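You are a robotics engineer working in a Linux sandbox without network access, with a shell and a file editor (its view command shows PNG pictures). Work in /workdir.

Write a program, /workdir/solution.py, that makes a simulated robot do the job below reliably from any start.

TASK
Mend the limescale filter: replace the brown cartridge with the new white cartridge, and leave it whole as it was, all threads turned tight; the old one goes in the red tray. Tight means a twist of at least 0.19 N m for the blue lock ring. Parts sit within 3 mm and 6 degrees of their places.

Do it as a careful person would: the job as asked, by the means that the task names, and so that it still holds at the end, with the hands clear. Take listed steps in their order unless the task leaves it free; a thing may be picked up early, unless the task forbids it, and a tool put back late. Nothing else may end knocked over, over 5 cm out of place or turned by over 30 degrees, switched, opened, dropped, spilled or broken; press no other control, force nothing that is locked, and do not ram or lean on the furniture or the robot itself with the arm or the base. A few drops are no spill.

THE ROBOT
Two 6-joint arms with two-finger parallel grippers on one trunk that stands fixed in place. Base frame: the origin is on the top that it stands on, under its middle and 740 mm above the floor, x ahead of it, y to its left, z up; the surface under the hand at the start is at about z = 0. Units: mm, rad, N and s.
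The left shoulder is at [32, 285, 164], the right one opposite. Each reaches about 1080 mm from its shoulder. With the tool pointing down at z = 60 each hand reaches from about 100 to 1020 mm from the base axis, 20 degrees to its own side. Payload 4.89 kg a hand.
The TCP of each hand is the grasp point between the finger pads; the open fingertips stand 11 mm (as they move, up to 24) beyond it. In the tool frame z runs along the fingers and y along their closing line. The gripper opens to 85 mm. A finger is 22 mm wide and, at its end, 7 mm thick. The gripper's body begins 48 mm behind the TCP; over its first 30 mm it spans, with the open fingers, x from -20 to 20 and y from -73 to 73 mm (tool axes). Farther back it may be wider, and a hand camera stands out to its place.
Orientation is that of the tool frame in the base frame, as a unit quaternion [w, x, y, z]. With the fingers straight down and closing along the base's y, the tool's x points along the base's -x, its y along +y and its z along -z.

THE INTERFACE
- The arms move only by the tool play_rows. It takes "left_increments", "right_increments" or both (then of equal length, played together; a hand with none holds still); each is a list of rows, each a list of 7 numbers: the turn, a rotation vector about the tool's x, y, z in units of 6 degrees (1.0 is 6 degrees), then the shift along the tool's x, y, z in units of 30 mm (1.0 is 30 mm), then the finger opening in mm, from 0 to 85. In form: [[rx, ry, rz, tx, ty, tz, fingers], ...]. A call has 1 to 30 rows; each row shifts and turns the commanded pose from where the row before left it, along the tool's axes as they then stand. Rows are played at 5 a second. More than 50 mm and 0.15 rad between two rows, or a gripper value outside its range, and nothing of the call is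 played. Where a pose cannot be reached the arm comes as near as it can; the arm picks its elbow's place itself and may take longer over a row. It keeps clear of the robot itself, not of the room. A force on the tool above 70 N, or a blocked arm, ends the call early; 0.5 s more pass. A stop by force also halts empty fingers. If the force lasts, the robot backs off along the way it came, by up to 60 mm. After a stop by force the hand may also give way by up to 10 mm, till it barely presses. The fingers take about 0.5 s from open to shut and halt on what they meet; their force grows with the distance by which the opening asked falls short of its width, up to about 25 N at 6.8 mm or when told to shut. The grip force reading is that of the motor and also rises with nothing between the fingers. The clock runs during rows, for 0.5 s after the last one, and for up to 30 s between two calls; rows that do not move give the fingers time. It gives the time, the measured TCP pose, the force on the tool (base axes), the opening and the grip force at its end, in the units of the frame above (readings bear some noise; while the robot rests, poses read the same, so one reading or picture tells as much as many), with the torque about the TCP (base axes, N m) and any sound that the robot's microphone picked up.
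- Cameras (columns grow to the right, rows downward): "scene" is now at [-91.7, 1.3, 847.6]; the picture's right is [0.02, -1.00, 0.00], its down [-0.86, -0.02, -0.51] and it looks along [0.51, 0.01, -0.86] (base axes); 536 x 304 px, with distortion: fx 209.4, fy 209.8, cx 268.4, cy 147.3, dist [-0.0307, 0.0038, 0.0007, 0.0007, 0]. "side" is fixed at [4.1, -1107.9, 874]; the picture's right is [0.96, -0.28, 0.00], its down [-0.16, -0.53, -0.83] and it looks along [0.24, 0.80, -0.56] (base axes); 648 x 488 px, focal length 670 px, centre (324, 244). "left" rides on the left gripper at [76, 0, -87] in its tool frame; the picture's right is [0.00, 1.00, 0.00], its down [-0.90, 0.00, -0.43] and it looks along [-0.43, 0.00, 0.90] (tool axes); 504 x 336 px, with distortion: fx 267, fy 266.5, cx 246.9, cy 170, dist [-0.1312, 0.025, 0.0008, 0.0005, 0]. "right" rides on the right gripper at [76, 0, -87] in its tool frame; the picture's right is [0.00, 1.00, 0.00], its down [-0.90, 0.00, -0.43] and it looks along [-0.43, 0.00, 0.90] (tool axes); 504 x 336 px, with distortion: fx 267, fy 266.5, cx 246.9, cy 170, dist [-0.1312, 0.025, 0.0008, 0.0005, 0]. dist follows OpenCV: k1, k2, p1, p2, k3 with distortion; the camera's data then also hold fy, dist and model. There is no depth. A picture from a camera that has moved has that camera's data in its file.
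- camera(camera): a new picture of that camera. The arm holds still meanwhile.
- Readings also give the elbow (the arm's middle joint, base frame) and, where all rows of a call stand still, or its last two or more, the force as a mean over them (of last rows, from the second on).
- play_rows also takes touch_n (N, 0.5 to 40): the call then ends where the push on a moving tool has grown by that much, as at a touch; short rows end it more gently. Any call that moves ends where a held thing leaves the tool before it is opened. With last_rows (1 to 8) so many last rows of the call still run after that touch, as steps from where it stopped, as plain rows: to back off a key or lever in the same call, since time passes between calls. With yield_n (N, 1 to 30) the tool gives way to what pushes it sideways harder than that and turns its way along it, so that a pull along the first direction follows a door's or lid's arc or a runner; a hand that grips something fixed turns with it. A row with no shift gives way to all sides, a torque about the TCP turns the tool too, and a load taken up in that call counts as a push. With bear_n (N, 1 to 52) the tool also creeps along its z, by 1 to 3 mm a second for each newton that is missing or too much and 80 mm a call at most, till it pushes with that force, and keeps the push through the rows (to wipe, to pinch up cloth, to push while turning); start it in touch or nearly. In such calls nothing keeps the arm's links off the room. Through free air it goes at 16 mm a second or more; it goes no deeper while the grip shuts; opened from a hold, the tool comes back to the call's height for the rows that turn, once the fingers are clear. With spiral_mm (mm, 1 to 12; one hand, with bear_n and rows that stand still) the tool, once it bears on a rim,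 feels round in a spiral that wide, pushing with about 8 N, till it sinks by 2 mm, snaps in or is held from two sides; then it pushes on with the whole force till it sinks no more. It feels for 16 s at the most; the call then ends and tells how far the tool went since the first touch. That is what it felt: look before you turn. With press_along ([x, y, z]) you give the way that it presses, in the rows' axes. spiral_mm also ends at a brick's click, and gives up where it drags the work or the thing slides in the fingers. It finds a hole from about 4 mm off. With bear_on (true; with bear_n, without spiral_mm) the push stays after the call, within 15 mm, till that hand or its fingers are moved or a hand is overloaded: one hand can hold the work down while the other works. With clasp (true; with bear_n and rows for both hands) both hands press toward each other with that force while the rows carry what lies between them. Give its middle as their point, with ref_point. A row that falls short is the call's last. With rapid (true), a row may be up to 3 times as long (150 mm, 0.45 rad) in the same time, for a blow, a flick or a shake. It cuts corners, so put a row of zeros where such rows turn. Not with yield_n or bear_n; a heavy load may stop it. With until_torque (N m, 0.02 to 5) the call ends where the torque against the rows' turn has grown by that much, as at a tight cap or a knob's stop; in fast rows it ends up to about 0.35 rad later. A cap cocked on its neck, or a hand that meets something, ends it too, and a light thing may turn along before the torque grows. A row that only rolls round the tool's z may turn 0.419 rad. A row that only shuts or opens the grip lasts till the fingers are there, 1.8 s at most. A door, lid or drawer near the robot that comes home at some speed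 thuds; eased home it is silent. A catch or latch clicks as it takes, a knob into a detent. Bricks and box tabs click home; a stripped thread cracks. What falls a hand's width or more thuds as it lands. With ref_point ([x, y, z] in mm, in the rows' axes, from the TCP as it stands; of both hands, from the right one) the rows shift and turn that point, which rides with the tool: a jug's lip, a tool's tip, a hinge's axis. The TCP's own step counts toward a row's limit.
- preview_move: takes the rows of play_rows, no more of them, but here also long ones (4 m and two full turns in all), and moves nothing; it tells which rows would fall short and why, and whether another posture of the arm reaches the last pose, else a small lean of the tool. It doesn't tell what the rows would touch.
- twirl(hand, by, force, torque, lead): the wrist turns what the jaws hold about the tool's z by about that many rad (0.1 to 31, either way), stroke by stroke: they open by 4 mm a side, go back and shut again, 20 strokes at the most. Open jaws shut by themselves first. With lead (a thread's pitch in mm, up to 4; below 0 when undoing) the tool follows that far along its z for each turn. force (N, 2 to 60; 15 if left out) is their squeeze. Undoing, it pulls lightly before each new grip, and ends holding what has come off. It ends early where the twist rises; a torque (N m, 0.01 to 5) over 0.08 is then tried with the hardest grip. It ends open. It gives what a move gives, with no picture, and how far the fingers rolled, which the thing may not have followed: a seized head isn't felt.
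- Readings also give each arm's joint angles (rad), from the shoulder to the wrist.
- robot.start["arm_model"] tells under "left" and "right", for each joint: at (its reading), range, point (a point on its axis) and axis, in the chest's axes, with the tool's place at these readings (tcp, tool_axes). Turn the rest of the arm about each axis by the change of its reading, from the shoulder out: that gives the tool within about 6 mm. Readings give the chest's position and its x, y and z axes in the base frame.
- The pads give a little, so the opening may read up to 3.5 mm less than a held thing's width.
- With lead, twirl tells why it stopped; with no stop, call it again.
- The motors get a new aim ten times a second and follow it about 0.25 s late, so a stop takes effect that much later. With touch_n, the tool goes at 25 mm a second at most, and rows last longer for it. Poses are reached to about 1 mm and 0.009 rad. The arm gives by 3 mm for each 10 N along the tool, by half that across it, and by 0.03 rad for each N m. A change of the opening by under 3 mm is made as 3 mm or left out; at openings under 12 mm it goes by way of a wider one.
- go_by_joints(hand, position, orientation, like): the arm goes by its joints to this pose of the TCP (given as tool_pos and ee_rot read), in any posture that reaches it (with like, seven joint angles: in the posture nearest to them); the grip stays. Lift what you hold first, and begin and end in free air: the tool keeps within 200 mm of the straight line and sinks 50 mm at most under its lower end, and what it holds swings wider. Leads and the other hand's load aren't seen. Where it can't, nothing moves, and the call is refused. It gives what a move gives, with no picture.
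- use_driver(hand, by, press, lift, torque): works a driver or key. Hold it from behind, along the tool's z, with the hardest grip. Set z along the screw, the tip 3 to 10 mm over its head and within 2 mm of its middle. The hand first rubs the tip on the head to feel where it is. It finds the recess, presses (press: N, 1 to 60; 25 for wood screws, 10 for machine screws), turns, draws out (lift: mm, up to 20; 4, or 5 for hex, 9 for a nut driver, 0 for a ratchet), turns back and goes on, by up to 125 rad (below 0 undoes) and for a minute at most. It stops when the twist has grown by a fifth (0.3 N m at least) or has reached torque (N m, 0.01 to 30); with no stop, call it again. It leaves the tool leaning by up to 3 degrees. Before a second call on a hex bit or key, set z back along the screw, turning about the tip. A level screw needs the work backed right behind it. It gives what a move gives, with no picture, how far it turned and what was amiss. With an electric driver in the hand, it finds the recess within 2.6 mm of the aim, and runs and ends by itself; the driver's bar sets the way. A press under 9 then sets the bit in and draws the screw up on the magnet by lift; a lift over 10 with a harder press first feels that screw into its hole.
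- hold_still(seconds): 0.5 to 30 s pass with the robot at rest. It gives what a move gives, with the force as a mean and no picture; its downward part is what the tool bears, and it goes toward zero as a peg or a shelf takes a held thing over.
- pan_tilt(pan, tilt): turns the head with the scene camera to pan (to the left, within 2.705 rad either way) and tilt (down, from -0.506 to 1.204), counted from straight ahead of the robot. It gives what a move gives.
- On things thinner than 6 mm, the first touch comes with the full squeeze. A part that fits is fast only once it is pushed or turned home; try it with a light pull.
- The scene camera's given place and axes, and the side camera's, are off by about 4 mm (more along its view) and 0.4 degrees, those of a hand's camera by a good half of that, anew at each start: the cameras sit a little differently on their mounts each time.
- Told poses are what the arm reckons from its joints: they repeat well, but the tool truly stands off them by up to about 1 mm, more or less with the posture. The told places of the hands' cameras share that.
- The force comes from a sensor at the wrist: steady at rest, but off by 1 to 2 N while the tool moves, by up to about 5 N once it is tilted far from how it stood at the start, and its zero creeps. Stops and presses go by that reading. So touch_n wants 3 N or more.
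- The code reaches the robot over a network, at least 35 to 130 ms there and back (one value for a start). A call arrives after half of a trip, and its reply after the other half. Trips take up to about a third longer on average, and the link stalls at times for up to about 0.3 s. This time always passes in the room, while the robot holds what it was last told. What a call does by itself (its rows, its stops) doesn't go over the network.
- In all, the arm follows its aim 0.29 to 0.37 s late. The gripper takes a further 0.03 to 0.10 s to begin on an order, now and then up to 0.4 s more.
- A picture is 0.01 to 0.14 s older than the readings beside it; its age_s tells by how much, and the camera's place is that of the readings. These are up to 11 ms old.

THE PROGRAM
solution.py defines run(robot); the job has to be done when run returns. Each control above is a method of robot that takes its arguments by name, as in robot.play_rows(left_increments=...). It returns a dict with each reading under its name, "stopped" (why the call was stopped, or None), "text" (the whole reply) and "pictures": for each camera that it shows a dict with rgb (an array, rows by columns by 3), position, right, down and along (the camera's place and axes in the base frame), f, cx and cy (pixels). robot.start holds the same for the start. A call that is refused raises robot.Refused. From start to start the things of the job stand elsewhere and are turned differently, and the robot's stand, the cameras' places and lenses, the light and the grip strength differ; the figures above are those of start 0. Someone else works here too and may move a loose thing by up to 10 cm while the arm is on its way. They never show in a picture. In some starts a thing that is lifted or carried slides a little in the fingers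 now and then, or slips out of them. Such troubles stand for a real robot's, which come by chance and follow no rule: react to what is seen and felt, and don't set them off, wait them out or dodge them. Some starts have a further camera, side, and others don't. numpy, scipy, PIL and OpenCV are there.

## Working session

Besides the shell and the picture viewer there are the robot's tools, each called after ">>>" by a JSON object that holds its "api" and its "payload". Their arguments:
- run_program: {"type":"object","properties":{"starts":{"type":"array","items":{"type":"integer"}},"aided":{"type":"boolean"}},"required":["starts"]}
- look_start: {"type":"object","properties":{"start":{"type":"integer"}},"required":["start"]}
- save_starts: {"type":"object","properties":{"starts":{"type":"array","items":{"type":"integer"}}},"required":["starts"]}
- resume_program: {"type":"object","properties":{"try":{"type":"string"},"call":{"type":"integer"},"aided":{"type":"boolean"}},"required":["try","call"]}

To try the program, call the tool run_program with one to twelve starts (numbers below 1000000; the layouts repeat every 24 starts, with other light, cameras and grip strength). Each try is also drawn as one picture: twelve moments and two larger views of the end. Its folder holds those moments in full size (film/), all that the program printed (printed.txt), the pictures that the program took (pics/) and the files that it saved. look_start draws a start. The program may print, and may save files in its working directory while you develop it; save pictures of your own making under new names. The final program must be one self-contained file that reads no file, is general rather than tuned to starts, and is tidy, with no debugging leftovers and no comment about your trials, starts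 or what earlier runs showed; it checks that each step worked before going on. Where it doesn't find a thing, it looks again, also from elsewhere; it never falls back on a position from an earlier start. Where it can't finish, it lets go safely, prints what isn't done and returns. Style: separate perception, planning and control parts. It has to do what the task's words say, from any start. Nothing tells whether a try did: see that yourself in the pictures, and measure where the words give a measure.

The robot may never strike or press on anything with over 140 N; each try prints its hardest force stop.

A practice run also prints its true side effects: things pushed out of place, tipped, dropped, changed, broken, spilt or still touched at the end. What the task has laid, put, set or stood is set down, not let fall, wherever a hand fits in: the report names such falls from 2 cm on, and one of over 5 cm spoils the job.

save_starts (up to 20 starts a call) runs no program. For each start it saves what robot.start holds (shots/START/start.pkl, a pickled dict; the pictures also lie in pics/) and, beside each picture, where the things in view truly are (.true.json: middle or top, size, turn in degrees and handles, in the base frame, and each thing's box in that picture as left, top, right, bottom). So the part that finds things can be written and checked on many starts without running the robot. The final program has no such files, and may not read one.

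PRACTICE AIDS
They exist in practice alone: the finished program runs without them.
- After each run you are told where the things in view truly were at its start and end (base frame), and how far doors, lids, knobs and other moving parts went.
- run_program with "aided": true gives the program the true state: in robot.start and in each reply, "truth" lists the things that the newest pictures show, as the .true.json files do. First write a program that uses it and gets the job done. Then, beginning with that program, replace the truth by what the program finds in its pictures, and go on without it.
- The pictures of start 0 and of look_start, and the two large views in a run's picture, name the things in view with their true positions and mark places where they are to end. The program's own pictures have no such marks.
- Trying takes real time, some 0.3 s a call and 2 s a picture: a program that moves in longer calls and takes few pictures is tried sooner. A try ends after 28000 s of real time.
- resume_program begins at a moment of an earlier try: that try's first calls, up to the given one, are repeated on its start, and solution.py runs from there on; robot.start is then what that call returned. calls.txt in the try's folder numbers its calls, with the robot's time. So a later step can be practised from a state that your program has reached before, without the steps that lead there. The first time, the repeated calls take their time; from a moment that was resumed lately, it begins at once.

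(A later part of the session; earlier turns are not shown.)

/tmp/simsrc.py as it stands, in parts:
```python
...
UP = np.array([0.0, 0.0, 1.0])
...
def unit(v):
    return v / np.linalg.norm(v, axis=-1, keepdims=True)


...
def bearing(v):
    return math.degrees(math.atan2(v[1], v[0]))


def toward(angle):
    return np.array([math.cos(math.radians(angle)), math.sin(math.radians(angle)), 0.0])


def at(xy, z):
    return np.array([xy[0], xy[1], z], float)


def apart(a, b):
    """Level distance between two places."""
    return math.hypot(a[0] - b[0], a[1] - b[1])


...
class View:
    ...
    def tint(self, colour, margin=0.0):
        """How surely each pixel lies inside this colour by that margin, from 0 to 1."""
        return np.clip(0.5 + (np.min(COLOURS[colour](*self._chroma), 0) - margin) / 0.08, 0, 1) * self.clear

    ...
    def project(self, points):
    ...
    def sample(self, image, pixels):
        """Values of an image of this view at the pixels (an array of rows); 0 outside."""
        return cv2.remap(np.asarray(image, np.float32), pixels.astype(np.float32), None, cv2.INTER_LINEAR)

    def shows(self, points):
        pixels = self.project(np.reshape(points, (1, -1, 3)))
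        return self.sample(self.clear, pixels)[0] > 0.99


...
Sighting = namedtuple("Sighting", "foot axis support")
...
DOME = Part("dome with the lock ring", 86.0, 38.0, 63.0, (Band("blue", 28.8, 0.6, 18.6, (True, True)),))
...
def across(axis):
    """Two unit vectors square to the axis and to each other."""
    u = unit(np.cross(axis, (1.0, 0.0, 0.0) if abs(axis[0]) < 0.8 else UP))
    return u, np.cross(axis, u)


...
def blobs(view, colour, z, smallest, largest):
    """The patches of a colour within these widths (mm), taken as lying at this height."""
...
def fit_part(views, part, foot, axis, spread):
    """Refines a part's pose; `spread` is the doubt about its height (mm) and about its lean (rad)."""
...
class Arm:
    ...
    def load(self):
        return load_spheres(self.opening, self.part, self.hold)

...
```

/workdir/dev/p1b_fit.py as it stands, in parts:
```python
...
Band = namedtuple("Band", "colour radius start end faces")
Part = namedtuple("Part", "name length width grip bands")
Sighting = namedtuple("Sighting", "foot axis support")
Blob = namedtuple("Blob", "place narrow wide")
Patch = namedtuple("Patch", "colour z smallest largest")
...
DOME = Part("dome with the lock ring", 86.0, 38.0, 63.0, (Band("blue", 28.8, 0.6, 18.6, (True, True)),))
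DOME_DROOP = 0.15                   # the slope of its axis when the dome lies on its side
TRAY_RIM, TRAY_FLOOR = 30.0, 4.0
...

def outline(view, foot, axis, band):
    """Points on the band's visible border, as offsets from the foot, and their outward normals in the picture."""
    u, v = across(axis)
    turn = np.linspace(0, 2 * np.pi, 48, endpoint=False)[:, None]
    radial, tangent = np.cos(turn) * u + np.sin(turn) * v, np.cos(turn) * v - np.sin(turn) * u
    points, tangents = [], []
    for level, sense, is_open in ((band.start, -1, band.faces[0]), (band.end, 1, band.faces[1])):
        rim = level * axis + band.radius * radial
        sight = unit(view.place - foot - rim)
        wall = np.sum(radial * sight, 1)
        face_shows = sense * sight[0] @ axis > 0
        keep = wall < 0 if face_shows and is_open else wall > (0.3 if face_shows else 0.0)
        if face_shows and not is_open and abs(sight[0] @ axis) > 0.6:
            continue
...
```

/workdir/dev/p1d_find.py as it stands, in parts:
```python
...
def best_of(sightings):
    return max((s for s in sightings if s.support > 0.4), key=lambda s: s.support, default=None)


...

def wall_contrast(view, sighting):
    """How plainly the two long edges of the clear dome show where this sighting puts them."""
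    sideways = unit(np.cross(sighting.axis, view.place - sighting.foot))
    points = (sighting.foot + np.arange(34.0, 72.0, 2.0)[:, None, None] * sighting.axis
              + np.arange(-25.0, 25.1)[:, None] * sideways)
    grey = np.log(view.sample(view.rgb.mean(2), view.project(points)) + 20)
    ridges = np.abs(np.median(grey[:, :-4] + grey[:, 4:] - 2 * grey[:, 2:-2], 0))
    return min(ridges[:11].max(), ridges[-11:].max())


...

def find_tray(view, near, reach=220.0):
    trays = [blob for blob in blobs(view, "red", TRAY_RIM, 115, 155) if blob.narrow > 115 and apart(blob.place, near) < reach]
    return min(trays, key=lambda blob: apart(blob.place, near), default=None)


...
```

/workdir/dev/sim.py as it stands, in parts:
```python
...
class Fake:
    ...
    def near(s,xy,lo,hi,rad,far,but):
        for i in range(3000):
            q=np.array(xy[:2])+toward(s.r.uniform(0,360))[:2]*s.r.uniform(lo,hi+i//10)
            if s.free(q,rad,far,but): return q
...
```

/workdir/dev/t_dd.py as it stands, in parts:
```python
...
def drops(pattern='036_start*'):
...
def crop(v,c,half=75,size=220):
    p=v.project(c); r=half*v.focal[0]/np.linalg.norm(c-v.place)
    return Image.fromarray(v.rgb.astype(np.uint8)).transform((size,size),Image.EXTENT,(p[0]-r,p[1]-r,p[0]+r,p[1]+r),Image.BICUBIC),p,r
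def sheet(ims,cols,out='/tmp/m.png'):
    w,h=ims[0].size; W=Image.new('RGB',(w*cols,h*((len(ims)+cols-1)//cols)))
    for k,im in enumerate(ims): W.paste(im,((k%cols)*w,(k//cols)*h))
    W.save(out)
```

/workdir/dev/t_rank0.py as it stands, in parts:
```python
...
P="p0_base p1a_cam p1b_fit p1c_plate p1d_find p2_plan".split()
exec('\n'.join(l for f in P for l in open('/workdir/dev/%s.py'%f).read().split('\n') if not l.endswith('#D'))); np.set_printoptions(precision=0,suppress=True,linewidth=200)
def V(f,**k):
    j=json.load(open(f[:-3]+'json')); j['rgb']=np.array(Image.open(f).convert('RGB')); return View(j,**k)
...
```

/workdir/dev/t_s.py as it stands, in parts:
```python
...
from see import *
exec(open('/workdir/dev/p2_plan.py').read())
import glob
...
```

View /tmp/m.png

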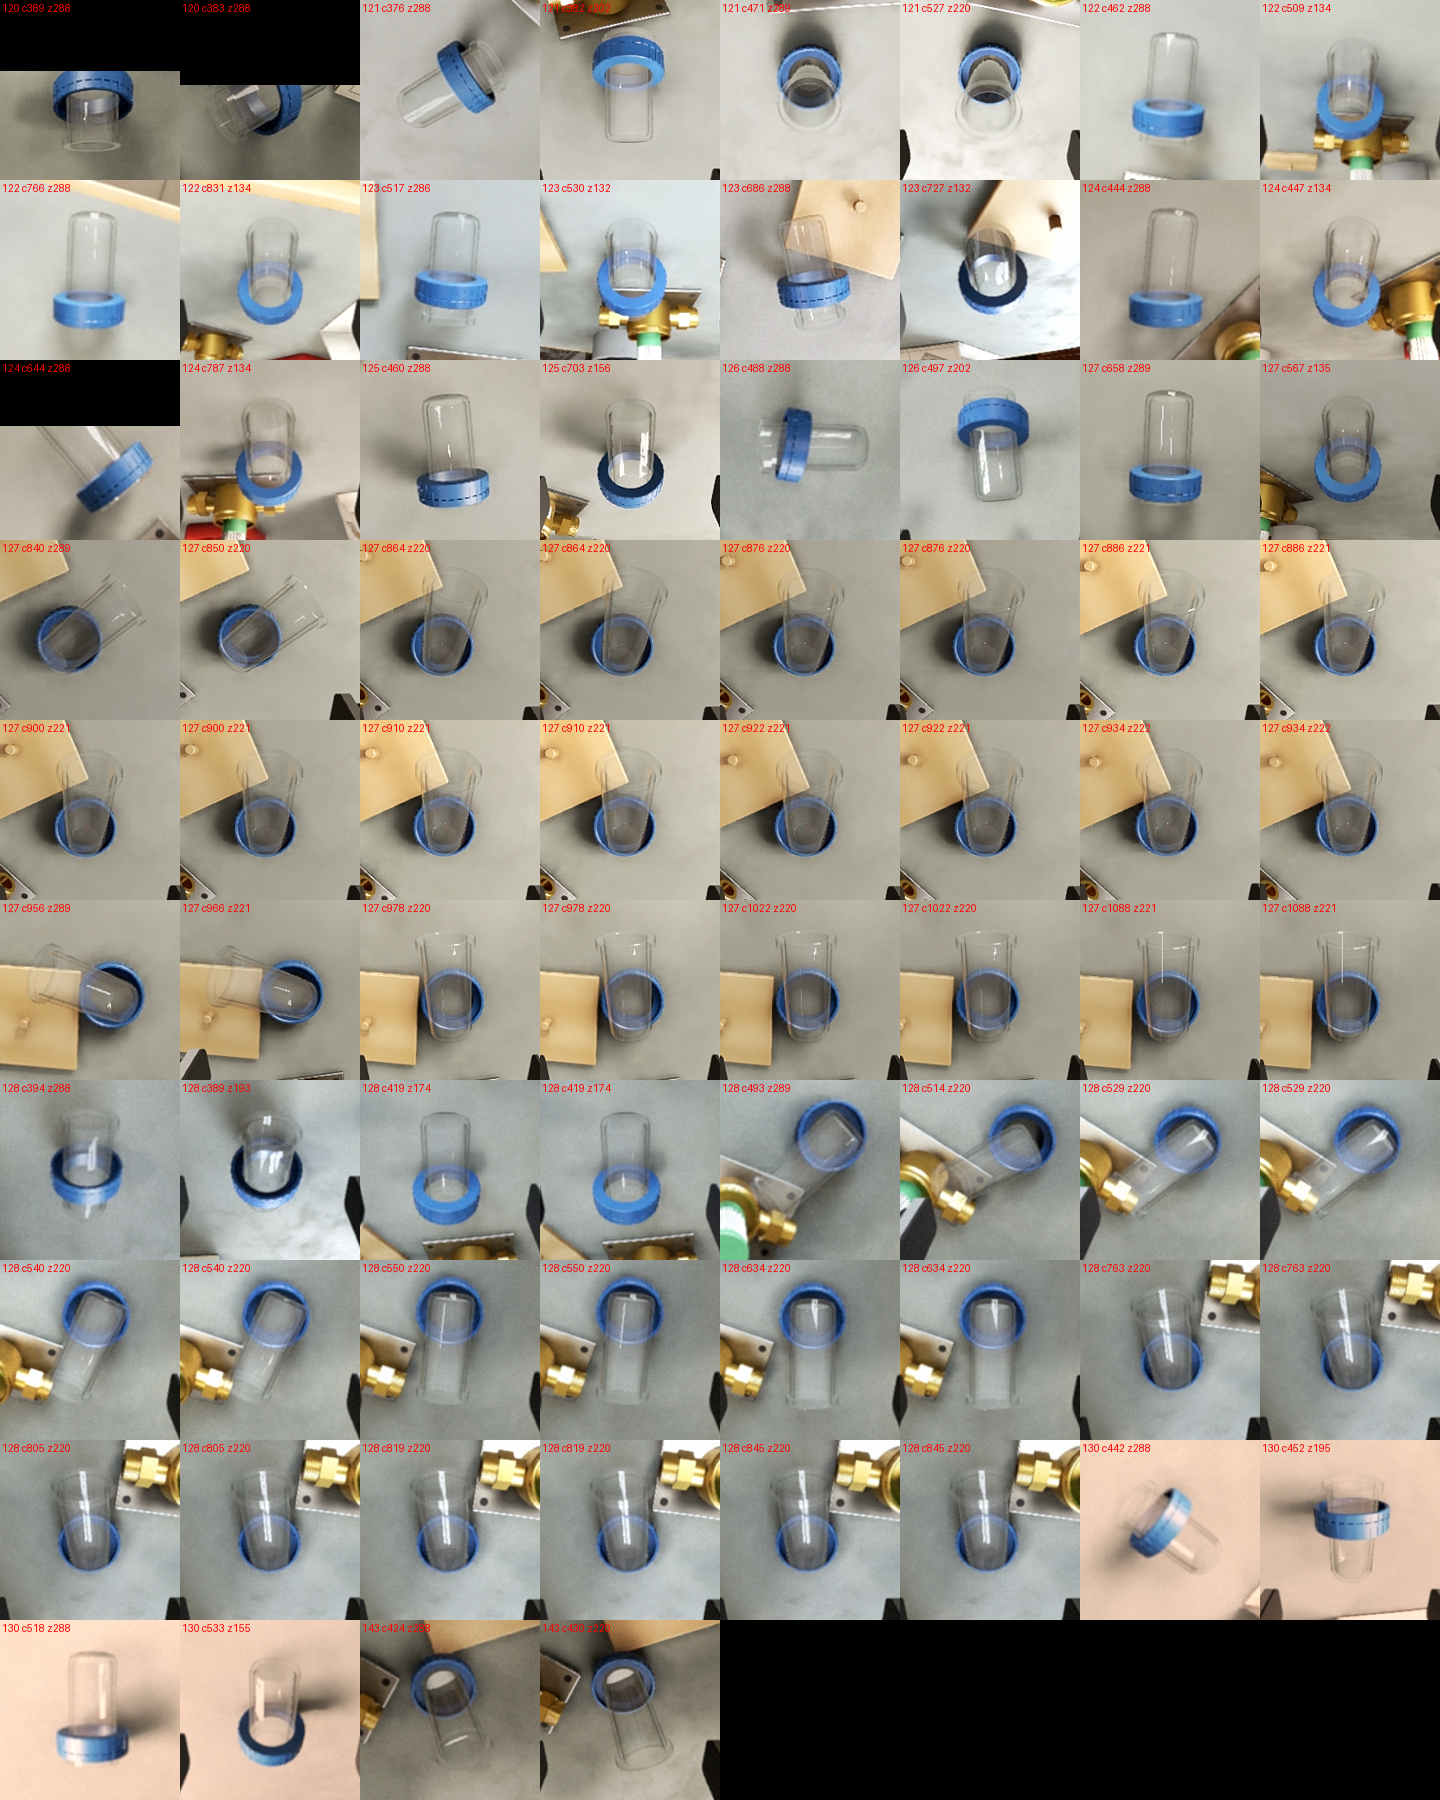

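```bash
cd /workdir
cat > /tmp/a.py <<'E'
exec(open('/workdir/dev/t_dd.py').read())
from PIL import ImageDraw
want={('143',c) for c in range(445,485)}|{('127',850),('121',527),('128',550),('126',349),('126',350),('126',351)}
ims=[]
for d,c,f,T in drops():
    if (d[-3:],c) in want:
        v=V(f)
        if not v.shows(T['ring'][0]).all(): continue
        mid=T['ring'][0] if d[-3:]=='143' else (T['ring'][0]+2*T['dome'][0])/3
        im=crop(v,mid,half=40 if d[-3:]=='143' else 58,size=330)[0]; ImageDraw.Draw(im).text((2,2),'%s c%d z%.0f'%(d[-3:],c,v.place[2]),fill=(255,0,0)); ims.append(im)
sheet(ims[:4]+ims[-4:],4)
E
python3 /tmp/a.py
```

```text
(no output)
```

View /tmp/m.png

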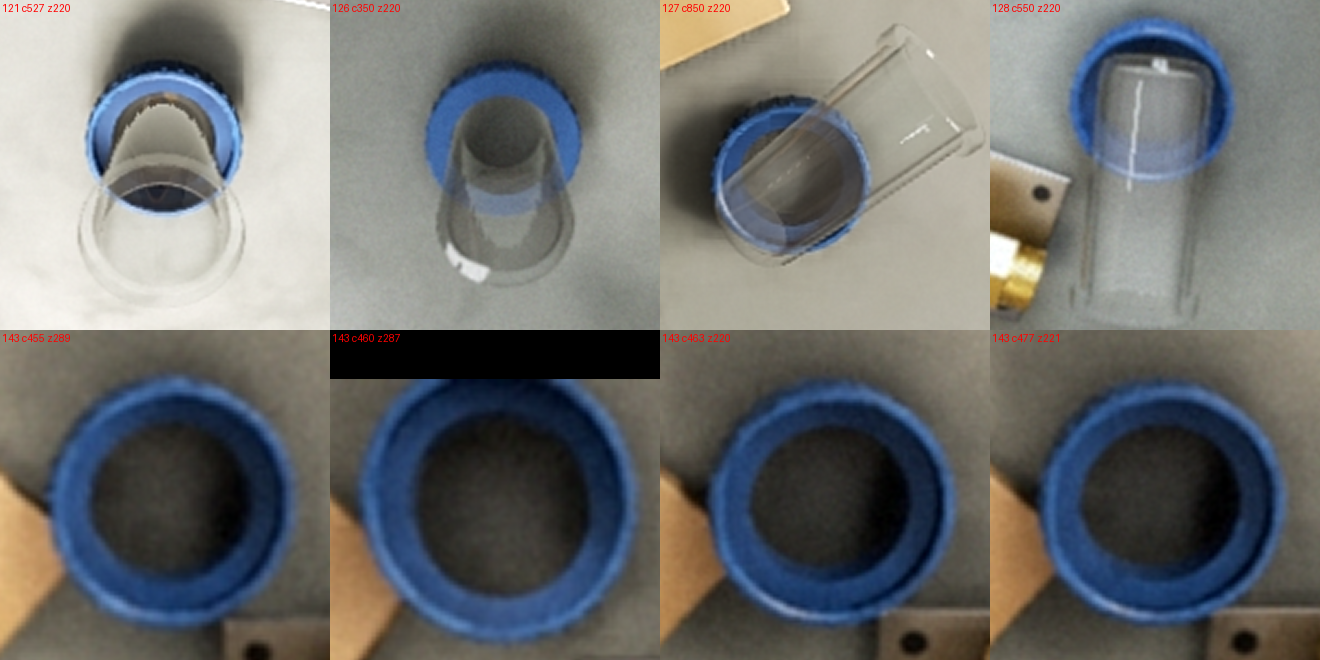

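```bash
cd /workdir; cat > dev/bowl.py <<'E'
def grain(view, blur):
    """How plainly, and which way, the picture is lined at each pixel: a doubled angle as cosine and sine."""
    grey = np.log(view.rgb.mean(2) + 20)
    slope = ndimage.gaussian_filter(grey, 0.8, (0, 1)) + 1j * ndimage.gaussian_filter(grey, 0.8, (1, 0))
    slope -= ndimage.gaussian_filter(slope, 4.0)
    lined = slope ** 2 / (np.abs(slope) ** 2 + (NOISE * np.median(np.abs(slope))) ** 2)
    lined = ndimage.gaussian_filter(lined * view.clear, blur)
    return np.dstack([lined.real, lined.imag])
NOISE=2.5
def bowl_lines(view, middles, axes):
    sight = view.place - middles
    side = unit(np.cross(axes, sight))
    front = np.cross(side, axes)
    graze = np.arccos(np.minimum(18.0 / np.sum(sight * front, 1), 0.9))[:, None]
    steps = np.linspace(0.0, 1.0, 10)
    lines = [(18.0, -33.0 + 68.0 * steps, s * graze) for s in (-1, 1)]
    lines += [(21.0, -42.0 + 5.0 * steps, s * graze) for s in (-1, 1)]
    lines += [(r, level, (steps - 0.5) * 2.4 + half + 0 * graze) for r, level in ((20.5, -43.0), (16.0, 41.5)) for half in (0.0, np.pi)]
    return np.stack([middles[:, None] + (level + 0 * steps)[:, None] * axes[:, None]
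                     + r * (np.cos(turn)[..., None] * front[:, None] + np.sin(turn)[..., None] * side[:, None])
                     for r, level, turn in lines], 1)
def line_scores(view, image, middles, axes):
    pixels = view.project(bowl_lines(view, middles, axes))
    along = np.gradient(pixels[..., 0] + 1j * pixels[..., 1], axis=2) ** 2
    seen = view.sample(image, pixels.reshape(len(middles), -1, 2)).reshape(pixels.shape)
    return -np.mean((seen[..., 0] * along.real + seen[..., 1] * along.imag) / (np.abs(along) + 1e-9), 2)
def bowl_scores(views, images, middles, axes):
    total = []
    for view, image in zip(views, images):
        s = line_scores(view, image, middles, axes).reshape(-1, 4, 2)
        total.append(0.3 * s[:, 0].min(1) + 0.2 * s[:, 0].mean(1) + 0.15 * s[:, 1].mean(1) + 0.15 * s[:, 2].mean(1) + 0.2 * s[:, 3].max(1))
    return np.mean(total, 0)
def fit_bowl(views, middles, axes):
    random = np.random.default_rng(0)
    poses = np.hstack([middles, 40.0 * axes])
    for blur, keep, spread in ((2.5, 300, 4.0), (2.0, 150, 3.0), (1.5, 80, 2.0), (1.2, 40, 1.5), (1.0, 20, 1.0), (1.0, 10, 0.6), (1.0, 1, 0.0)):
        images = [grain(view, blur) for view in views]
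        scores = np.concatenate([bowl_scores(views, images, part[:, :3], unit(part[:, 3:])) for part in np.array_split(poses, len(poses) // 5000 + 1)])
        best = poses[np.argsort(-scores)[:keep]]
        poses = np.repeat(best, 3000 // keep, 0)
        poses[:, :3] += poses[:, 3:] * random.normal(0.0, spread / 20.0, (len(poses), 1))
        poses[::4, 3:] *= -1
        poses = np.vstack([best, poses + random.normal(0.0, spread, poses.shape) * random.random((len(poses), 1))])
    axis = unit(best[0, 3:])
    return Sighting(best[0, :3] - 43.0 * axis, axis, scores.max())
def loose_guesses(near, reach=55.0, count=30000):
    random = np.random.default_rng(1)
    axes = unit(random.normal(size=(count, 3)))
    low = 43.0 * np.abs(axes[:, 2]) + 17.0 * np.hypot(axes[:, 0], axes[:, 1])
    return np.column_stack([near[:2] + random.uniform(-reach, reach, (count, 2)), low + random.uniform(0, 20, count)*np.hypot(axes[:, 0], axes[:, 1])]), axes
E
cat > dev/t_bw0.py <<'E'
exec(open('/workdir/dev/t_dd.py').read())
G={}
for d,c,f,T in drops(sys.argv[1]):
    if T['held'][0] or T['dome'][0][2]>50: continue
    v=V(f)
    if v.place[2]<300 and v.place[2]>180 and v.shows(T['dome'][0]+np.array([[0,0,0],[40,0,0],[-40,0,0],[0,40,0],[0,-40,0]])).all() and np.linalg.norm(v.place-T['dome'][0])<330:
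        L=G.setdefault((d.split('start')[1],tuple(T['dome'][0])),[])
        if all(np.linalg.norm(v.place-x[3])>55 for x in L): L.append((c,f,T,v.place))
G={k:L for k,L in G.items() if len(L)>=2}
pickle.dump(G,open('/tmp/G.pkl','wb')); print(len(G),[len(L) for L in G.values()])
E
cat > dev/t_bw.py <<'E'
exec(open('/workdir/dev/t_dd.py').read()); exec(open('/workdir/dev/bowl.py').read())
from PIL import ImageDraw
import time
G=pickle.load(open('/tmp/G.pkl','rb')); ims=[]
for k,L in G.items():
    vs=[V(x[1]) for x in L[:3]]; T=L[0][2]; t=time.time()
    s=fit_bowl(vs,*loose_guesses(T['ring'][0])); m=s.foot+43*s.axis
    ls=np.mean([line_scores(v,grain(v,1.0),m[None],s.axis[None])[0] for v in vs],0)
    print(k[0],L[0][0],len(vs),'true tilt %3.0f fit %3.0f'%(T['dome'][2],np.degrees(np.arccos(s.axis[2]))),'err',m-T['dome'][0],'score %.2f'%s.support,(ls*100).round().astype(int),'%.1fs'%(time.time()-t))
E
python3 dev/t_bw0.py '036_start*'; nproc; python3 dev/t_bw.py
```

```text
36 [3, 2, 3, 2, 4, 3, 3, 2, 4, 3, 2, 4, 2, 5, 4, 2, 2, 2, 3, 5, 5, 4, 3, 3, 4, 3, 2, 2, 3, 5, 4, 2, 3, 5, 4, 4]
2
120 377 3 true tilt 104 fit  17 err [-10.  20.   5.] score 0.41 [52 65 31 35 30  2 30 11] 2.0s
121 293 2 true tilt   0 fit   5 err [ 3. -0.  3.] score 0.60 [67 59 78 70 63 49 23 51] 1.3s
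121 368 3 true tilt 101 fit  37 err [ 6. -4. 16.] score 0.43 [57 47 60 59 28  1  7 38] 2.0s
121 428 2 true tilt   0 fit 175 err [  0.  -0. -24.] score 0.68 [77 72 68 70 24 46 67 57] 1.4s
121 458 3 true tilt 180 fit  22 err [ -0.   0. -35.] score 0.56 [59 60 79 58 55 25 28 45] 2.1s
122 329 3 true tilt   0 fit 179 err [ 1. -0. -8.] score 0.54 [59 58 74 51 20 25 62 45] 2.2s
122 418 3 true tilt 100 fit  27 err [ 11.  -7. -11.] score 0.34 [ 43  53  50  50  20 -10   8   2] 2.0s
122 674 2 true tilt   0 fit   5 err [ 2. -2. -4.] score 0.62 [64 72 47 68 57 28 22 70] 1.4s
122 700 3 true tilt   0 fit   6 err [ 0. -1.  3.] score 0.60 [64 69 61 53 60 40 21 58] 2.1s
122 749 3 true tilt  99 fit  27 err [10.  4. -1.] score 0.44 [62 52 42 41 39  6 12 25] 2.1s
123 274 2 true tilt   0 fit   6 err [-1.  1.  8.] score 0.55 [61 58 62 59 58 37 18 47] 1.4s
123 411 3 true tilt 102 fit  39 err [14. -4. 11.] score 0.41 [50 61 40 57 29  5 16 13] 2.1s
123 686 2 true tilt  90 fit 176 err [-17.  20.  25.] score 0.39 [54 50 53  7 23 10 33 10] 1.3s
124 382 3 true tilt  98 fit 150 err [-30.   1.   1.] score 0.39 [ 45  52  43  44  23  15  36 -13] 2.1s
124 626 3 true tilt  99 fit  38 err [ 4. 14.  3.] score 0.34 [46 55 25 41 30 -3  0 22] 2.0s
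125 421 2 true tilt  99 fit 170 err [-15.  21.  12.] score 0.58 [ 69  69  54  49  54 -14  66  14] 1.4s
126 321 2 true tilt   0 fit   6 err [-2.  0.  1.] score 0.53 [52 52 63 63 54 35 19 54] 1.4s
126 338 2 true tilt   0 fit  17 err [-15.  -3. -19.] score 0.55 [75 74 54 39 43 30 29 14] 1.5s
126 488 3 true tilt 101 fit 116 err [-2.  5.  7.] score 0.29 [29 39 31 28 25 13 18 14] 2.1s
126 535 3 true tilt   0 fit 178 err [-0.  2. -6.] score 0.43 [47 60 43 44 10 21 33 35] 2.0s
126 570 3 true tilt   0 fit 178 err [ 1.  2. -5.] score 0.47 [52 53 46 45 21 20 62 19] 2.0s
126 605 3 true tilt   0 fit 177 err [ 2.  1. -3.] score 0.51 [60 60 49 33 27 26 59 39] 1.8s
127 337 3 true tilt   0 fit  13 err [-15.   7.  27.] score 0.61 [70 72 71 62 66 35 22 42] 1.6s
127 371 3 true tilt   0 fit   4 err [-0.  1.  4.] score 0.56 [57 54 69 65 48 30 10 64] 1.7s
127 517 3 true tilt 100 fit  15 err [26.  3.  6.] score 0.42 [55 52 60 65 38 -1 14  7] 1.7s
127 815 3 true tilt 106 fit  36 err [-1.  8. 14.] score 0.51 [59 58 68 75 25 12  2 46] 1.6s
127 956 2 true tilt 123 fit 158 err [  7. -23.   4.] score 0.75 [87 86 77 58 64 43 71  5] 1.1s
128 345 2 true tilt   0 fit   1 err [ 6. -3. -5.] score 0.47 [58 54 27 10 45 16 24 59] 1.1s
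128 368 3 true tilt 108 fit 156 err [-2. -2.  2.] score 0.44 [50 55 43 44 37 30 36  4] 1.7s
128 454 3 true tilt   0 fit   1 err [-2. -3. -9.] score 0.41 [39 47 34 38 45 28  4 49] 1.7s
128 493 3 true tilt  81 fit 145 err [25. -7. -2.] score 0.40 [44 49 26 57  3 16 50  6] 1.7s
128 560 2 true tilt 114 fit 166 err [38.  9. 13.] score 0.40 [42 43 36 31 27  2 32 22] 1.1s
130 437 3 true tilt 102 fit 156 err [-10.  15.   3.] score 0.34 [53 37 50 47 20 19 24 -5] 1.7s
143 307 3 true tilt   0 fit 178 err [ 2.  1. -6.] score 0.47 [57 57 39 29 14 30 36 51] 1.6s
143 369 3 true tilt   0 fit   3 err [ 2.  1. -8.] score 0.48 [64 54 56 29 41 27 13 36] 1.6s
143 414 3 true tilt 151 fit  31 err [-21. -13.  -5.] score 0.47 [46 58 59 76 49 28 16 29] 1.6s
```

```bash
cd /workdir; python3 - <<'E'
import re
s=open('dev/bowl.py').read()
a=s.index('def grain'); b=s.index('NOISE=')
s=s[:a]+'''def grain(view, blur):
    grey = np.log(view.rgb.mean(2) + 20)
    xx, xy, yy = (ndimage.gaussian_filter(grey - ndimage.gaussian_filter(grey, 4.0), SIG, order) for order in ((0, 2), (1, 1), (2, 0)))
    bend = (xx - yy + 2j * xy) * np.sign(xx + yy)
    solid = (view.tint("blue") > 0.5) | (cv2.morphologyEx(grey, cv2.MORPH_GRADIENT, np.ones((3, 3))) > 0.45)
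    lined = bend / (np.abs(bend) + NOISE * np.median(np.abs(bend)))
    lined = ndimage.gaussian_filter(lined * (view.clear & ~ndimage.binary_dilation(solid, iterations=3)), blur)
    return np.dstack([lined.real, lined.imag])
SIG=1.1
'''+s[b:]
open('dev/bowl.py','w').write(s)
E
cat > /tmp/a.py <<'E'
exec(open('/workdir/dev/t_dd.py').read()); exec(open('/workdir/dev/bowl.py').read())
G=pickle.load(open('/tmp/G.pkl','rb')); ims=[]
for k,L in G.items():
    if (k[0],L[0][0]) not in {('120',377),('121',458),('122',418),('123',686),('126',488),('126',535),('127',815),('128',493),('130',437),('143',414),('128',368),('124',626)}: continue
    v=V(L[1][1]); T=L[1][2]; ims.append(crop(v,T['dome'][0],size=200)[0])
    g=grain(v,1.0); z=g[...,0]+1j*g[...,1]
    hsv=np.dstack([(np.angle(z)%(2*np.pi))/(2*np.pi)*179,np.full(z.shape,255),np.clip(np.abs(z)*400,0,255)]).astype(np.uint8)
    v.rgb=cv2.cvtColor(hsv,cv2.COLOR_HSV2RGB); ims.append(crop(v,T['dome'][0],size=200)[0])
sheet(ims,6)
E
python3 /tmp/a.py
```

```text
(no output)
```

View /tmp/m.png

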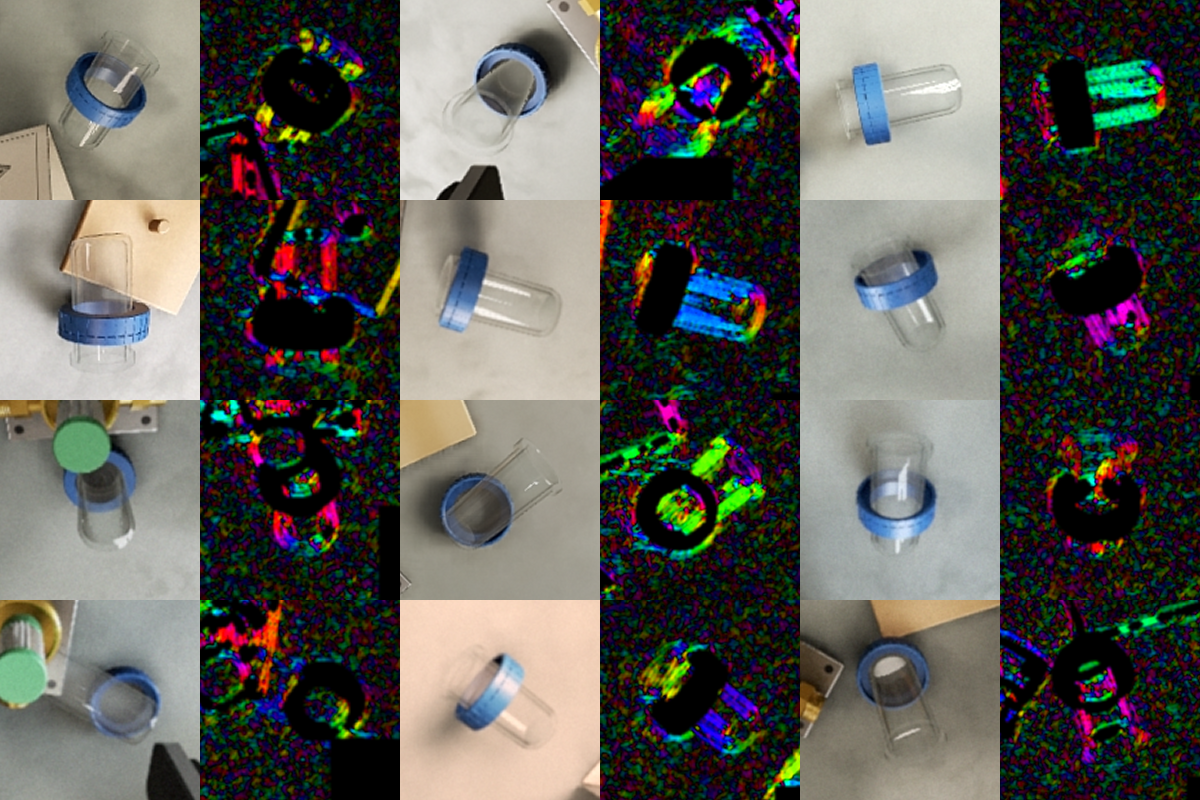

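```bash
cd /workdir
cat > dev/t_rg.py <<'E'
exec(open('/workdir/dev/t_dd.py').read())
import time
def find_ring(view, near, reach=60.):
    level=9.6
    G=[]
    for blob in blobs(view,"blue",12,50,80):
        if apart(blob.place,near)<reach: G.append((at(blob.place,0),UP,(2.0,0.08)))
    for blob in blobs(view,"blue",35,48,80):
        if apart(blob.place,near)<reach:
            G+=[(at(blob.place,28.8)-level*a,a,(1.0,0.25)) for yaw in range(0,360,30) for a in [unit(toward(yaw)-0.15*UP)]]
    return sorted((fit_part([view],DOME,*g) for g in G),key=lambda s:-s.support)
def face(view,m,axis):
    a=axis*np.sign(axis@(view.place-m)); u,v=across(a)
    t=np.linspace(0,2*np.pi,60,endpoint=False)[:,None]; rad=np.cos(t)*u+np.sin(t)*v
    P=view.project(m+9*a+np.array([22.,23.,24.,25.,26.,27.])[:,None,None]*rad)
    I=np.log(view.sample(view.rgb,P)+20)
    return np.degrees(np.arcsin(a@unit(view.place-m))),I,np.linalg.norm(P[-1]-P[0],axis=1)
if __name__=='__main__':
  G={}
  for d,c,f,T in drops('036_start*'):
    if T['held'][0] or T['ring'][0][2]>35: continue
    v=V(f)
    if v.shows(T['ring'][0]+np.array([[0,0,0],[34,0,0],[-34,0,0],[0,34,0],[0,-34,0]])).all() and np.linalg.norm(v.place-T['ring'][0])<340:
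        L=G.setdefault((d.split('start')[1],tuple((T['ring'][0]/15).round())),[])
        if all(np.linalg.norm(v.place-x[3])>55 for x in L): L.append((c,f,T,v.place))
  pickle.dump(G,open('/tmp/R.pkl','wb')); out=[]
  for k,L in G.items():
    line='%s %d t%3.0f:'%(k[0],L[0][0],L[0][2]['ring'][2])
    for c,f,T,_ in L[:6]:
        v=V(f); r=find_ring(v,T['ring'][0])
        if not r: line+=' | none'; continue
        s=r[0]; m=s.foot+9.6*s.axis; ang,I,w=face(v,m,s.axis); out.append((k,c,T,s,ang,I,w,v.place))
        tl=np.degrees(np.arccos(abs(s.axis[2])))
        true=T['dome'][0]-T['ring'][0] if 60<T['ring'][2]<130 else UP*(90-T['ring'][2])
        line+=' | s%.2f e%2.0f t%2.0f a%2.0f %s%2.0f'%(s.support,np.linalg.norm(m-T['ring'][0]),tl,ang,'L' if true@(v.place-m)>0 else 'M',100*np.median(np.abs(I[1]-I[4]).mean(1)))
    print(line)
  pickle.dump([(k,c,T,tuple(s),*r) for k,c,T,s,*r in out],open('/tmp/F.pkl','wb'))
E
python3 dev/t_rg.py
```

```text
120 315 t  0: | s0.94 e 2 t 2 a58 L 2 | s0.85 e 3 t 1 a71 L 2
120 377 t114: | s0.83 e 2 t69 a54 M23 | s0.91 e 3 t68 a34 M12 | s0.89 e 2 t68 a38 M12
121 293 t  0: | s0.83 e 3 t 1 a57 L 1 | s0.88 e 2 t 1 a70 L 1
121 368 t 90: | s0.69 e 2 t88 a32 M16 | s0.81 e 3 t89 a10 M12 | s0.90 e 2 t89 a31 L 1
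121 404 t  0: | s0.85 e 2 t 0 a70 L 1 | s0.60 e 1 t 7 a82 L 1 | s0.75 e 3 t 2 a73 L 1
121 458 t180: | s0.56 e 2 t 3 a55 M 8 | s0.56 e 4 t 2 a62 M 8 | s0.56 e 3 t 3 a78 M14 | s0.60 e 3 t 1 a71 M13
122 329 t  0: | s0.90 e 3 t 1 a60 L 1 | s0.17 e38 t 1 a60 L 3 | s0.77 e 2 t 2 a72 L 1
122 410 t 90: | s0.59 e 4 t75 a20 M18 | s0.64 e 3 t78 a14 M13 | s0.99 e 2 t89 a 0 M 2 | none | s0.97 e 1 t88 a13 L 3
122 650 t  0: | s0.92 e 1 t 2 a69 L 1 | s0.73 e 1 t 1 a74 L 2 | s0.81 e 1 t 0 a70 L 1
122 710 t  0: | s1.00 e 1 t 1 a86 L 9 | s0.81 e 1 t 1 a74 L 2 | s0.83 e 1 t 1 a70 L 1
122 749 t 90: | s0.61 e 5 t79 a11 M15 | s0.93 e 1 t89 a 5 M 2 | none | s0.99 e 1 t88 a13 L 3
123 274 t  0: | s0.81 e 1 t 1 a49 L 1 | s0.84 e 1 t 1 a55 L 1 | s0.93 e 3 t 1 a50 L 1 | s0.88 e 2 t 1 a70 L 1
123 411 t 92: | s0.59 e 6 t77 a20 M16 | s0.80 e 1 t90 a21 M16 | s0.86 e 1 t88 a11 L 3 | none | s0.99 e 3 t87 a29 L 2
123 651 t  1: | s0.85 e 2 t 0 a69 L 2
123 686 t 90: | s0.86 e 2 t87 a12 L 7 | s0.79 e 2 t87 a12 L 5 | none
124 362 t  0: | s0.85 e 4 t 1 a69 L 1
124 382 t 92: | s0.54 e 6 t82 a15 M15 | s0.51 e 2 t85 a26 M20 | s0.84 e 2 t88 a 0 M 2 | s0.64 e 2 t88 a 7 M 9 | none | s0.73 e 2 t88 a12 L 3
124 608 t  1: | s0.71 e 4 t 2 a71 L 1
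124 626 t 90: | s0.69 e 2 t89 a17 M16 | s0.67 e 5 t86 a 2 M 4 | s0.74 e 2 t89 a 3 M 4 | none
125 373 t  0: | s0.93 e 1 t 1 a57 L 1 | s0.80 e 1 t 1 a57 L 2 | s0.85 e 1 t 2 a70 L 1
125 411 t 90: | s0.84 e 2 t90 a 5 M 7 | s0.94 e 2 t90 a 3 M 7 | s0.94 e 2 t89 a 8 L 4 | none | s0.87 e 3 t88 a12 L 5
126 321 t  0: | s0.96 e 4 t 2 a66 L 2 | s0.88 e 3 t 2 a71 L 3 | s0.84 e 5 t 2 a56 L 2 | s0.88 e 3 t 1 a70 L 2
126 384 t 94: | s0.73 e 4 t52 a26 M14 | s0.94 e 3 t86 a 6 M 9 | s0.81 e 3 t88 a20 M11 | s0.74 e 3 t86 a14 M11 | s0.89 e 3 t85 a28 L 3
126 517 t  0: | s0.81 e 3 t 0 a70 L 2
126 535 t  0: | s0.71 e 3 t 1 a65 L 2 | s0.74 e 5 t 1 a61 L 2 | s0.62 e 3 t 4 a76 L 3 | s0.75 e 4 t 2 a62 L 2 | s0.67 e 4 t 2 a71 L 2 | s0.69 e 3 t 1 a76 L 3
127 275 t  0: | s0.89 e 4 t 0 a43 L 2 | s0.81 e 3 t 3 a60 L 2 | s0.73 e 4 t 3 a58 L 2 | s0.81 e 5 t 1 a71 L 1 | s0.69 e 3 t 3 a74 L 2 | s0.81 e 4 t 0 a70 L 2
127 403 t 90: | s0.80 e 3 t90 a13 M13 | s0.79 e 4 t89 a14 M16 | s0.84 e 4 t90 a 6 M14 | s0.79 e 4 t89 a32 L 1 | none | s0.77 e 4 t89 a13 L 4
127 797 t  1: | s0.83 e 3 t 2 a70 L 1
127 815 t180: | s0.51 e 4 t 4 a54 M10 | s0.81 e 3 t 1 a75 M10 | s0.73 e 4 t 4 a61 M 7 | s0.73 e 2 t 2 a71 M 9
127 864 t180: | s0.75 e 3 t 3 a73 M17
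127 910 t180: | s0.71 e 4 t 3 a73 M17 | s1.00 e 2 t 1 a76 M25 | s0.98 e 2 t 1 a72 M22
128 335 t  0: | s0.94 e 5 t 3 a59 L 2 | s0.88 e 6 t 2 a63 L 3 | s0.85 e 6 t 1 a71 L 2
128 368 t119: | s0.81 e 7 t67 a48 L25 | s0.83 e 3 t64 a39 L16 | s0.87 e 3 t64 a58 L28
128 414 t 90: | s0.71 e 4 t87 a22 M15 | s1.00 e 6 t87 a44 L 3
128 438 t  0: | s0.83 e 4 t 2 a70 L 2
128 454 t  6: | s0.57 e 5 t 3 a62 L 2 | s0.81 e 3 t 2 a64 L 2 | s0.81 e 4 t 3 a76 L 2 | s0.77 e 4 t 0 a75 L 4 | s0.81 e 5 t 3 a71 L 2
128 493 t180: | s0.85 e 6 t 1 a74 M13 | s0.60 e 4 t 3 a59 M12 | s0.98 e 6 t 1 a76 M18 | s1.00 e 6 t 1 a72 M19
128 529 t180: | s1.00 e 5 t 2 a68 M19 | s0.65 e 5 t 1 a71 M11
128 550 t180: | s0.96 e 5 t 1 a70 M23
128 560 t180: | s1.00 e 5 t 2 a69 M19 | s0.65 e12 t 1 a71 M11
130 355 t  0: | none | s0.77 e 1 t 2 a71 L 1
130 437 t 91: | s0.77 e 2 t90 a26 M11 | s0.81 e 3 t90 a13 M 8 | s0.63 e 3 t90 a15 M 8
130 473 t 90: | none | s0.74 e 2 t90 a14 L 7
143 266 t  0: | s0.90 e 2 t 1 a54 L 2 | s0.92 e 2 t 2 a70 L 2 | s0.62 e 1 t 1 a74 L 3 | s0.83 e 1 t 1 a70 L 2
143 369 t  5: | s0.75 e 2 t 1 a85 L 5 | s0.56 e 3 t 2 a71 L 3 | s0.73 e 2 t 3 a75 L 3 | s0.71 e 2 t 2 a72 L 2
143 411 t171: | s0.76 e 3 t 1 a56 M24 | s0.69 e 5 t 2 a54 M22 | s0.67 e 5 t 2 a77 M16 | s0.71 e 5 t 2 a63 M18 | s0.50 e 5 t 4 a68 M13
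143 444 t171: | s0.70 e 5 t 3 a61 M16 | s0.94 e 3 t 2 a73 M15 | s0.92 e 3 t 1 a70 M20 | s0.71 e 3 t 4 a67 M15
```

```bash
cd /workdir; cp -r dev /tmp/dev_v035; mkdir -p dev/v035_parts; cp dev/p[0-5]*.py dev/v035_parts/; cat dev/ed.py; python3 - <<'E'
s=open('/workdir/dev/p1d_find.py').read()
a=s.index('def wall_contrast'); b=s.index('def find_tray')
s=s[:a]+'''def find_ring(view, near, reach=170.0):
    """The lock ring, flat or on its edge, or None. Which way round it lies is left open."""
    guesses = [(at(blob.place, RING_LEVEL), UP, (2.0, 0.08)) for blob in blobs(view, "blue", 12.0, 50, 80)]
    guesses += [(at(blob.place, RING.width / 2), unit(toward(yaw) - 0.12 * UP), (1.0, 0.2))
                for blob in blobs(view, "blue", 35.0, 48, 80) for yaw in range(0, 360, 24)]
    return best_of(fit_part([view], RING, *guess) for guess in guesses if apart(guess[0], near) < reach)


def lip_vote(view, ring):
    """How surely, from -1 to 1, the ring's axis points to its lip: that face is even, the other shows a thin rim."""
    facing = ring.axis @ unit(view.place - ring.foot)
    face = ring.foot + math.copysign(RING.length / 2, facing) * ring.axis
    inner, outer = np.log(view.sample(view.rgb, view.project([face + r * circle(ring.axis, 60) for r in (23, 26)])) + 20)
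    step = np.median(np.abs(inner - outer).mean(1))
    return np.interp(step, (0.03, 0.09), (1, -1)) * np.interp(facing, (-0.4, -0.15, 0.15, 0.4), (-1, 0, 0, 1))


def wall_contrast(view, start, axis):
    """How plainly both long edges of the clear dome show at each mm along this axis."""
    sideways = unit(np.cross(axis, view.place - start))
    offsets = np.outer((-1, 1), np.arange(13.5, 22.1, 0.5))[..., None] * sideways
    pixels = view.project(start + np.arange(DOME.length)[:, None, None] * axis + offsets.reshape(-1, 3))
    grey = np.log(view.sample(view.rgb.mean(2), pixels) + 20).reshape(len(pixels), 2, -1)
    ridges = ndimage.median_filter(grey[..., :-8] + grey[..., 8:] - 2 * grey[..., 4:-4], (13, 1, 1))
    return np.abs(ridges).max(2).min(1)


def fit_dome(views, ring):
    """The dome in its ring, from views of the ring from several sides. On a lying dome, the ring may have slid along."""
    ring = fit_part(views, RING, ring.foot, ring.axis, (3.0, 0.2))
    axis = ring.axis * math.copysign(1.0, sum(lip_vote(view, ring) for view in views))
    if abs(axis[2]) > 0.9:
        return Sighting(ring.foot - RING_LEVEL * axis, axis, ring.support)
    lip, level = ring.foot + RING.length / 2 * axis, DOME.bands[0].end
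    axes = [unit(toward(bearing(axis) + skew) - DOME_DROOP * UP) for skew in range(-12, 13, 2)]
    walls, axis = max(((np.median([wall_contrast(view, lip, axis) for view in views], 0), axis) for axis in axes),
                      key=lambda way: way[0][14:].sum())
    end = 16.0 + np.argmax(np.cumsum(walls[14:] - 0.5 * np.median(walls[14:26])))
    slid = max(0.0, DOME.length - level - end)
    fit_dome.walls = walls  #D
    return Sighting(lip - (level + slid) * axis, axis, ring.support, slid)


'''+s[b:]
open('/workdir/dev/p1d_find.py','w').write(s)
s=open('/workdir/dev/p1b_fit.py').read()
s=s.replace('''Sighting = namedtuple("Sighting", "foot axis support")
''','''Sighting = namedtuple("Sighting", "foot axis support slid", defaults=(0.0,))     # `slid`: of the ring along the dome
''')
s=s.replace('''DOME_DROOP = 0.15 ''','''RING = Part("lock ring", 18.0, 58.0, 0.0, (Band("blue", 28.8, -9.0, 9.0, (True, True)),))     # placed by its middle
RING_LEVEL = 9.6                    # the ring's middle over the dome's foot
DOME_DROOP = 0.18 ''')
s=s.replace('''def outline(view, foot, axis, band):''','''def circle(axis, count):
    """Unit vectors all round the axis, square to it."""
    turn = np.linspace(0, 2 * np.pi, count, endpoint=False)
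    return np.column_stack([np.cos(turn), np.sin(turn)]) @ across(axis)


def outline(view, foot, axis, band):''')
s=s.replace('''    u, v = across(axis)
    turn = np.linspace(0, 2 * np.pi, 48, endpoint=False)[:, None]
    radial, tangent = np.cos(turn) * u + np.sin(turn) * v, np.cos(turn) * v - np.sin(turn) * u
''','''    radial = circle(axis, 48)
    tangent = np.cross(axis, radial)
''')
open('/workdir/dev/p1b_fit.py','w').write(s)
s=open('/workdir/dev/p2_plan.py').read()
s=s.replace('''    u, v = across(axis)
    turn = np.linspace(0, 2 * np.pi, 14, endpoint=False)[:, None]
    rim = np.vstack([radius * (np.cos(turn) * u + np.sin(turn) * v), np.zeros(3)])
''','''    rim = np.vstack([radius * circle(axis, 14), np.zeros(3)])
''')
open('/workdir/dev/p2_plan.py','w').write(s)
E
sed -i "s/if not l.endswith('#D'))/if not l.endswith('#D') or 'fit_dome.' in l)/" dev/t_rank0.py
cat > dev/t_fd.py <<'E'
exec(open('/workdir/dev/t_dd.py').read())
import time
G=pickle.load(open('/tmp/R.pkl','rb'))
for k,L in G.items():
    T=L[0][2]; L=[x for x in L if np.abs(x[2]['ring'][0]-T['ring'][0]).max()<2 and np.abs(x[2]['dome'][0]-T['dome'][0]).max()<2][:4]
    t=time.time(); pairs=[(v,r) for x in L for v in [V(x[1])] for r in [find_ring(v,T['ring'][0],30)] if r]
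    if len(pairs)<2: continue
    s=fit_dome([v for v,_ in pairs],best_of(r for _,r in pairs)); m=s.foot+43*s.axis
    tilt=np.degrees(np.arccos(s.axis[2]))
    if abs(s.axis[2])>.9 and abs(tilt-T['ring'][2])<10: continue
    print(k[0],L[0][0],len(pairs),'tilt %3.0f/%3.0f fit %3.0f'%(T['dome'][2],T['ring'][2],tilt),'err',m-T['dome'][0],'sup %.2f slid %2.0f true %2.0f'%(s.support,s.slid,33-np.linalg.norm(T['dome'][0]-T['ring'][0])),(fit_dome.walls[8::5]*100).round().astype(int),'%.1fs'%(time.time()-t))
E
python3 dev/t_fd.py
```

```text
def sub(f,*pairs):
    f='/workdir/dev/'+f; s=open(f).read()
    for a,b in zip(pairs[::2],pairs[1::2]):
        assert s.count(a)==1,(f,a,s.count(a))
        s=s.replace(a,b)
    open(f,'w').write(s)
def between(f,a,b,new):
    f='/workdir/dev/'+f; s=open(f).read(); i=s.index(a); j=s.index(b,i) if b else len(s)
    open(f,'w').write(s[:i]+new+s[j:])
120 377 3 tilt 104/114 fit 100 err [-2.  4.  0.] sup 0.20 slid 27 true 26 [ 9 10 14 28 31 37 14  3  3  2  2  2  4  4  3 12] 2.4s
121 368 3 tilt 101/ 90 fit 100 err [-0. -2.  2.] sup 0.43 slid 13 true 15 [10 11 16 19 19 18 20 24 23  6  1  1  1  1  1  0] 2.3s
122 410 3 tilt 100/ 90 fit 100 err [ 2. -1. -2.] sup 0.73 slid 10 true 12 [11 16 18 18 20 24 26 21 18 21  4  1  1  1  1  1] 2.3s
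122 749 3 tilt  99/ 90 fit 100 err [ 0. -0.  1.] sup 0.67 slid  3 true  3 [ 9  9  8  9  9 10 10 10 13 13 10  3  1  1  1  0] 2.3s
123 411 3 tilt 102/ 92 fit 100 err [-1. -1.  2.] sup 0.53 slid 19 true 18 [ 5 10 13 19 22 21 21 21  7  1  0  0  0  0  0  0] 2.2s
123 686 2 tilt  90/ 90 fit 100 err [ 4. -2.  3.] sup 0.79 slid 24 true 21 [16 16 15 12 12 20 16  5  1  1  1  1  1  1  1  2] 1.7s
124 382 4 tilt  98/ 92 fit 100 err [1. 3. 2.] sup 0.37 slid  0 true  3 [11 12 15 15 14 16 16 16 16 17 17 13  3  1  1  1] 3.0s
124 626 3 tilt  99/ 90 fit 100 err [-10. -30.   7.] sup 0.56 slid 38 true  4 [15 16 16 16  0  0  0  0  0  0  0  0  0  0  0  0] 3.0s
125 411 3 tilt  99/ 90 fit 100 err [ 11. -16.   5.] sup 0.84 slid 25 true  6 [17 18 28 30 25 23 23  0  0  0  0  0  0  0  0  0] 2.2s
126 384 4 tilt 101/ 94 fit 100 err [-4. -0.  2.] sup 0.53 slid 16 true 15 [ 9 11 12 12 12 12 14 15 10  4  1  2  1  1  2  2] 3.0s
126 535 4 tilt   0/  0 fit  13 err [ 5.  6. -3.] sup 0.35 slid  0 true -0 [ 9 11 12 12 12 12 14 15 10  4  1  2  1  1  2  2] 4.3s
127 403 4 tilt 100/ 90 fit 100 err [ 0. -3.  0.] sup 0.11 slid 10 true 11 [16 22 21 23 25 24 24 26 29 22  2  1  0  1  0  1] 3.0s
128 368 3 tilt 108/119 fit 100 err [-1. -3. -3.] sup 0.07 slid 35 true 30 [21 15 14  5  7  5  4  2  2  1  2  2  2  2  1  2] 2.3s
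128 414 2 tilt  99/ 90 fit 100 err [3. 1. 2.] sup 0.11 slid 10 true  7 [ 8  8  9 11 16 17 20 21 22  9  3  2  2  2  2  2] 1.5s
130 437 3 tilt 102/ 91 fit 100 err [ 1. -2.  3.] sup 0.57 slid 18 true 19 [ 8  8 10 12 13 11 10  9  5  1  1  1  1  1  1  1] 2.2s
```

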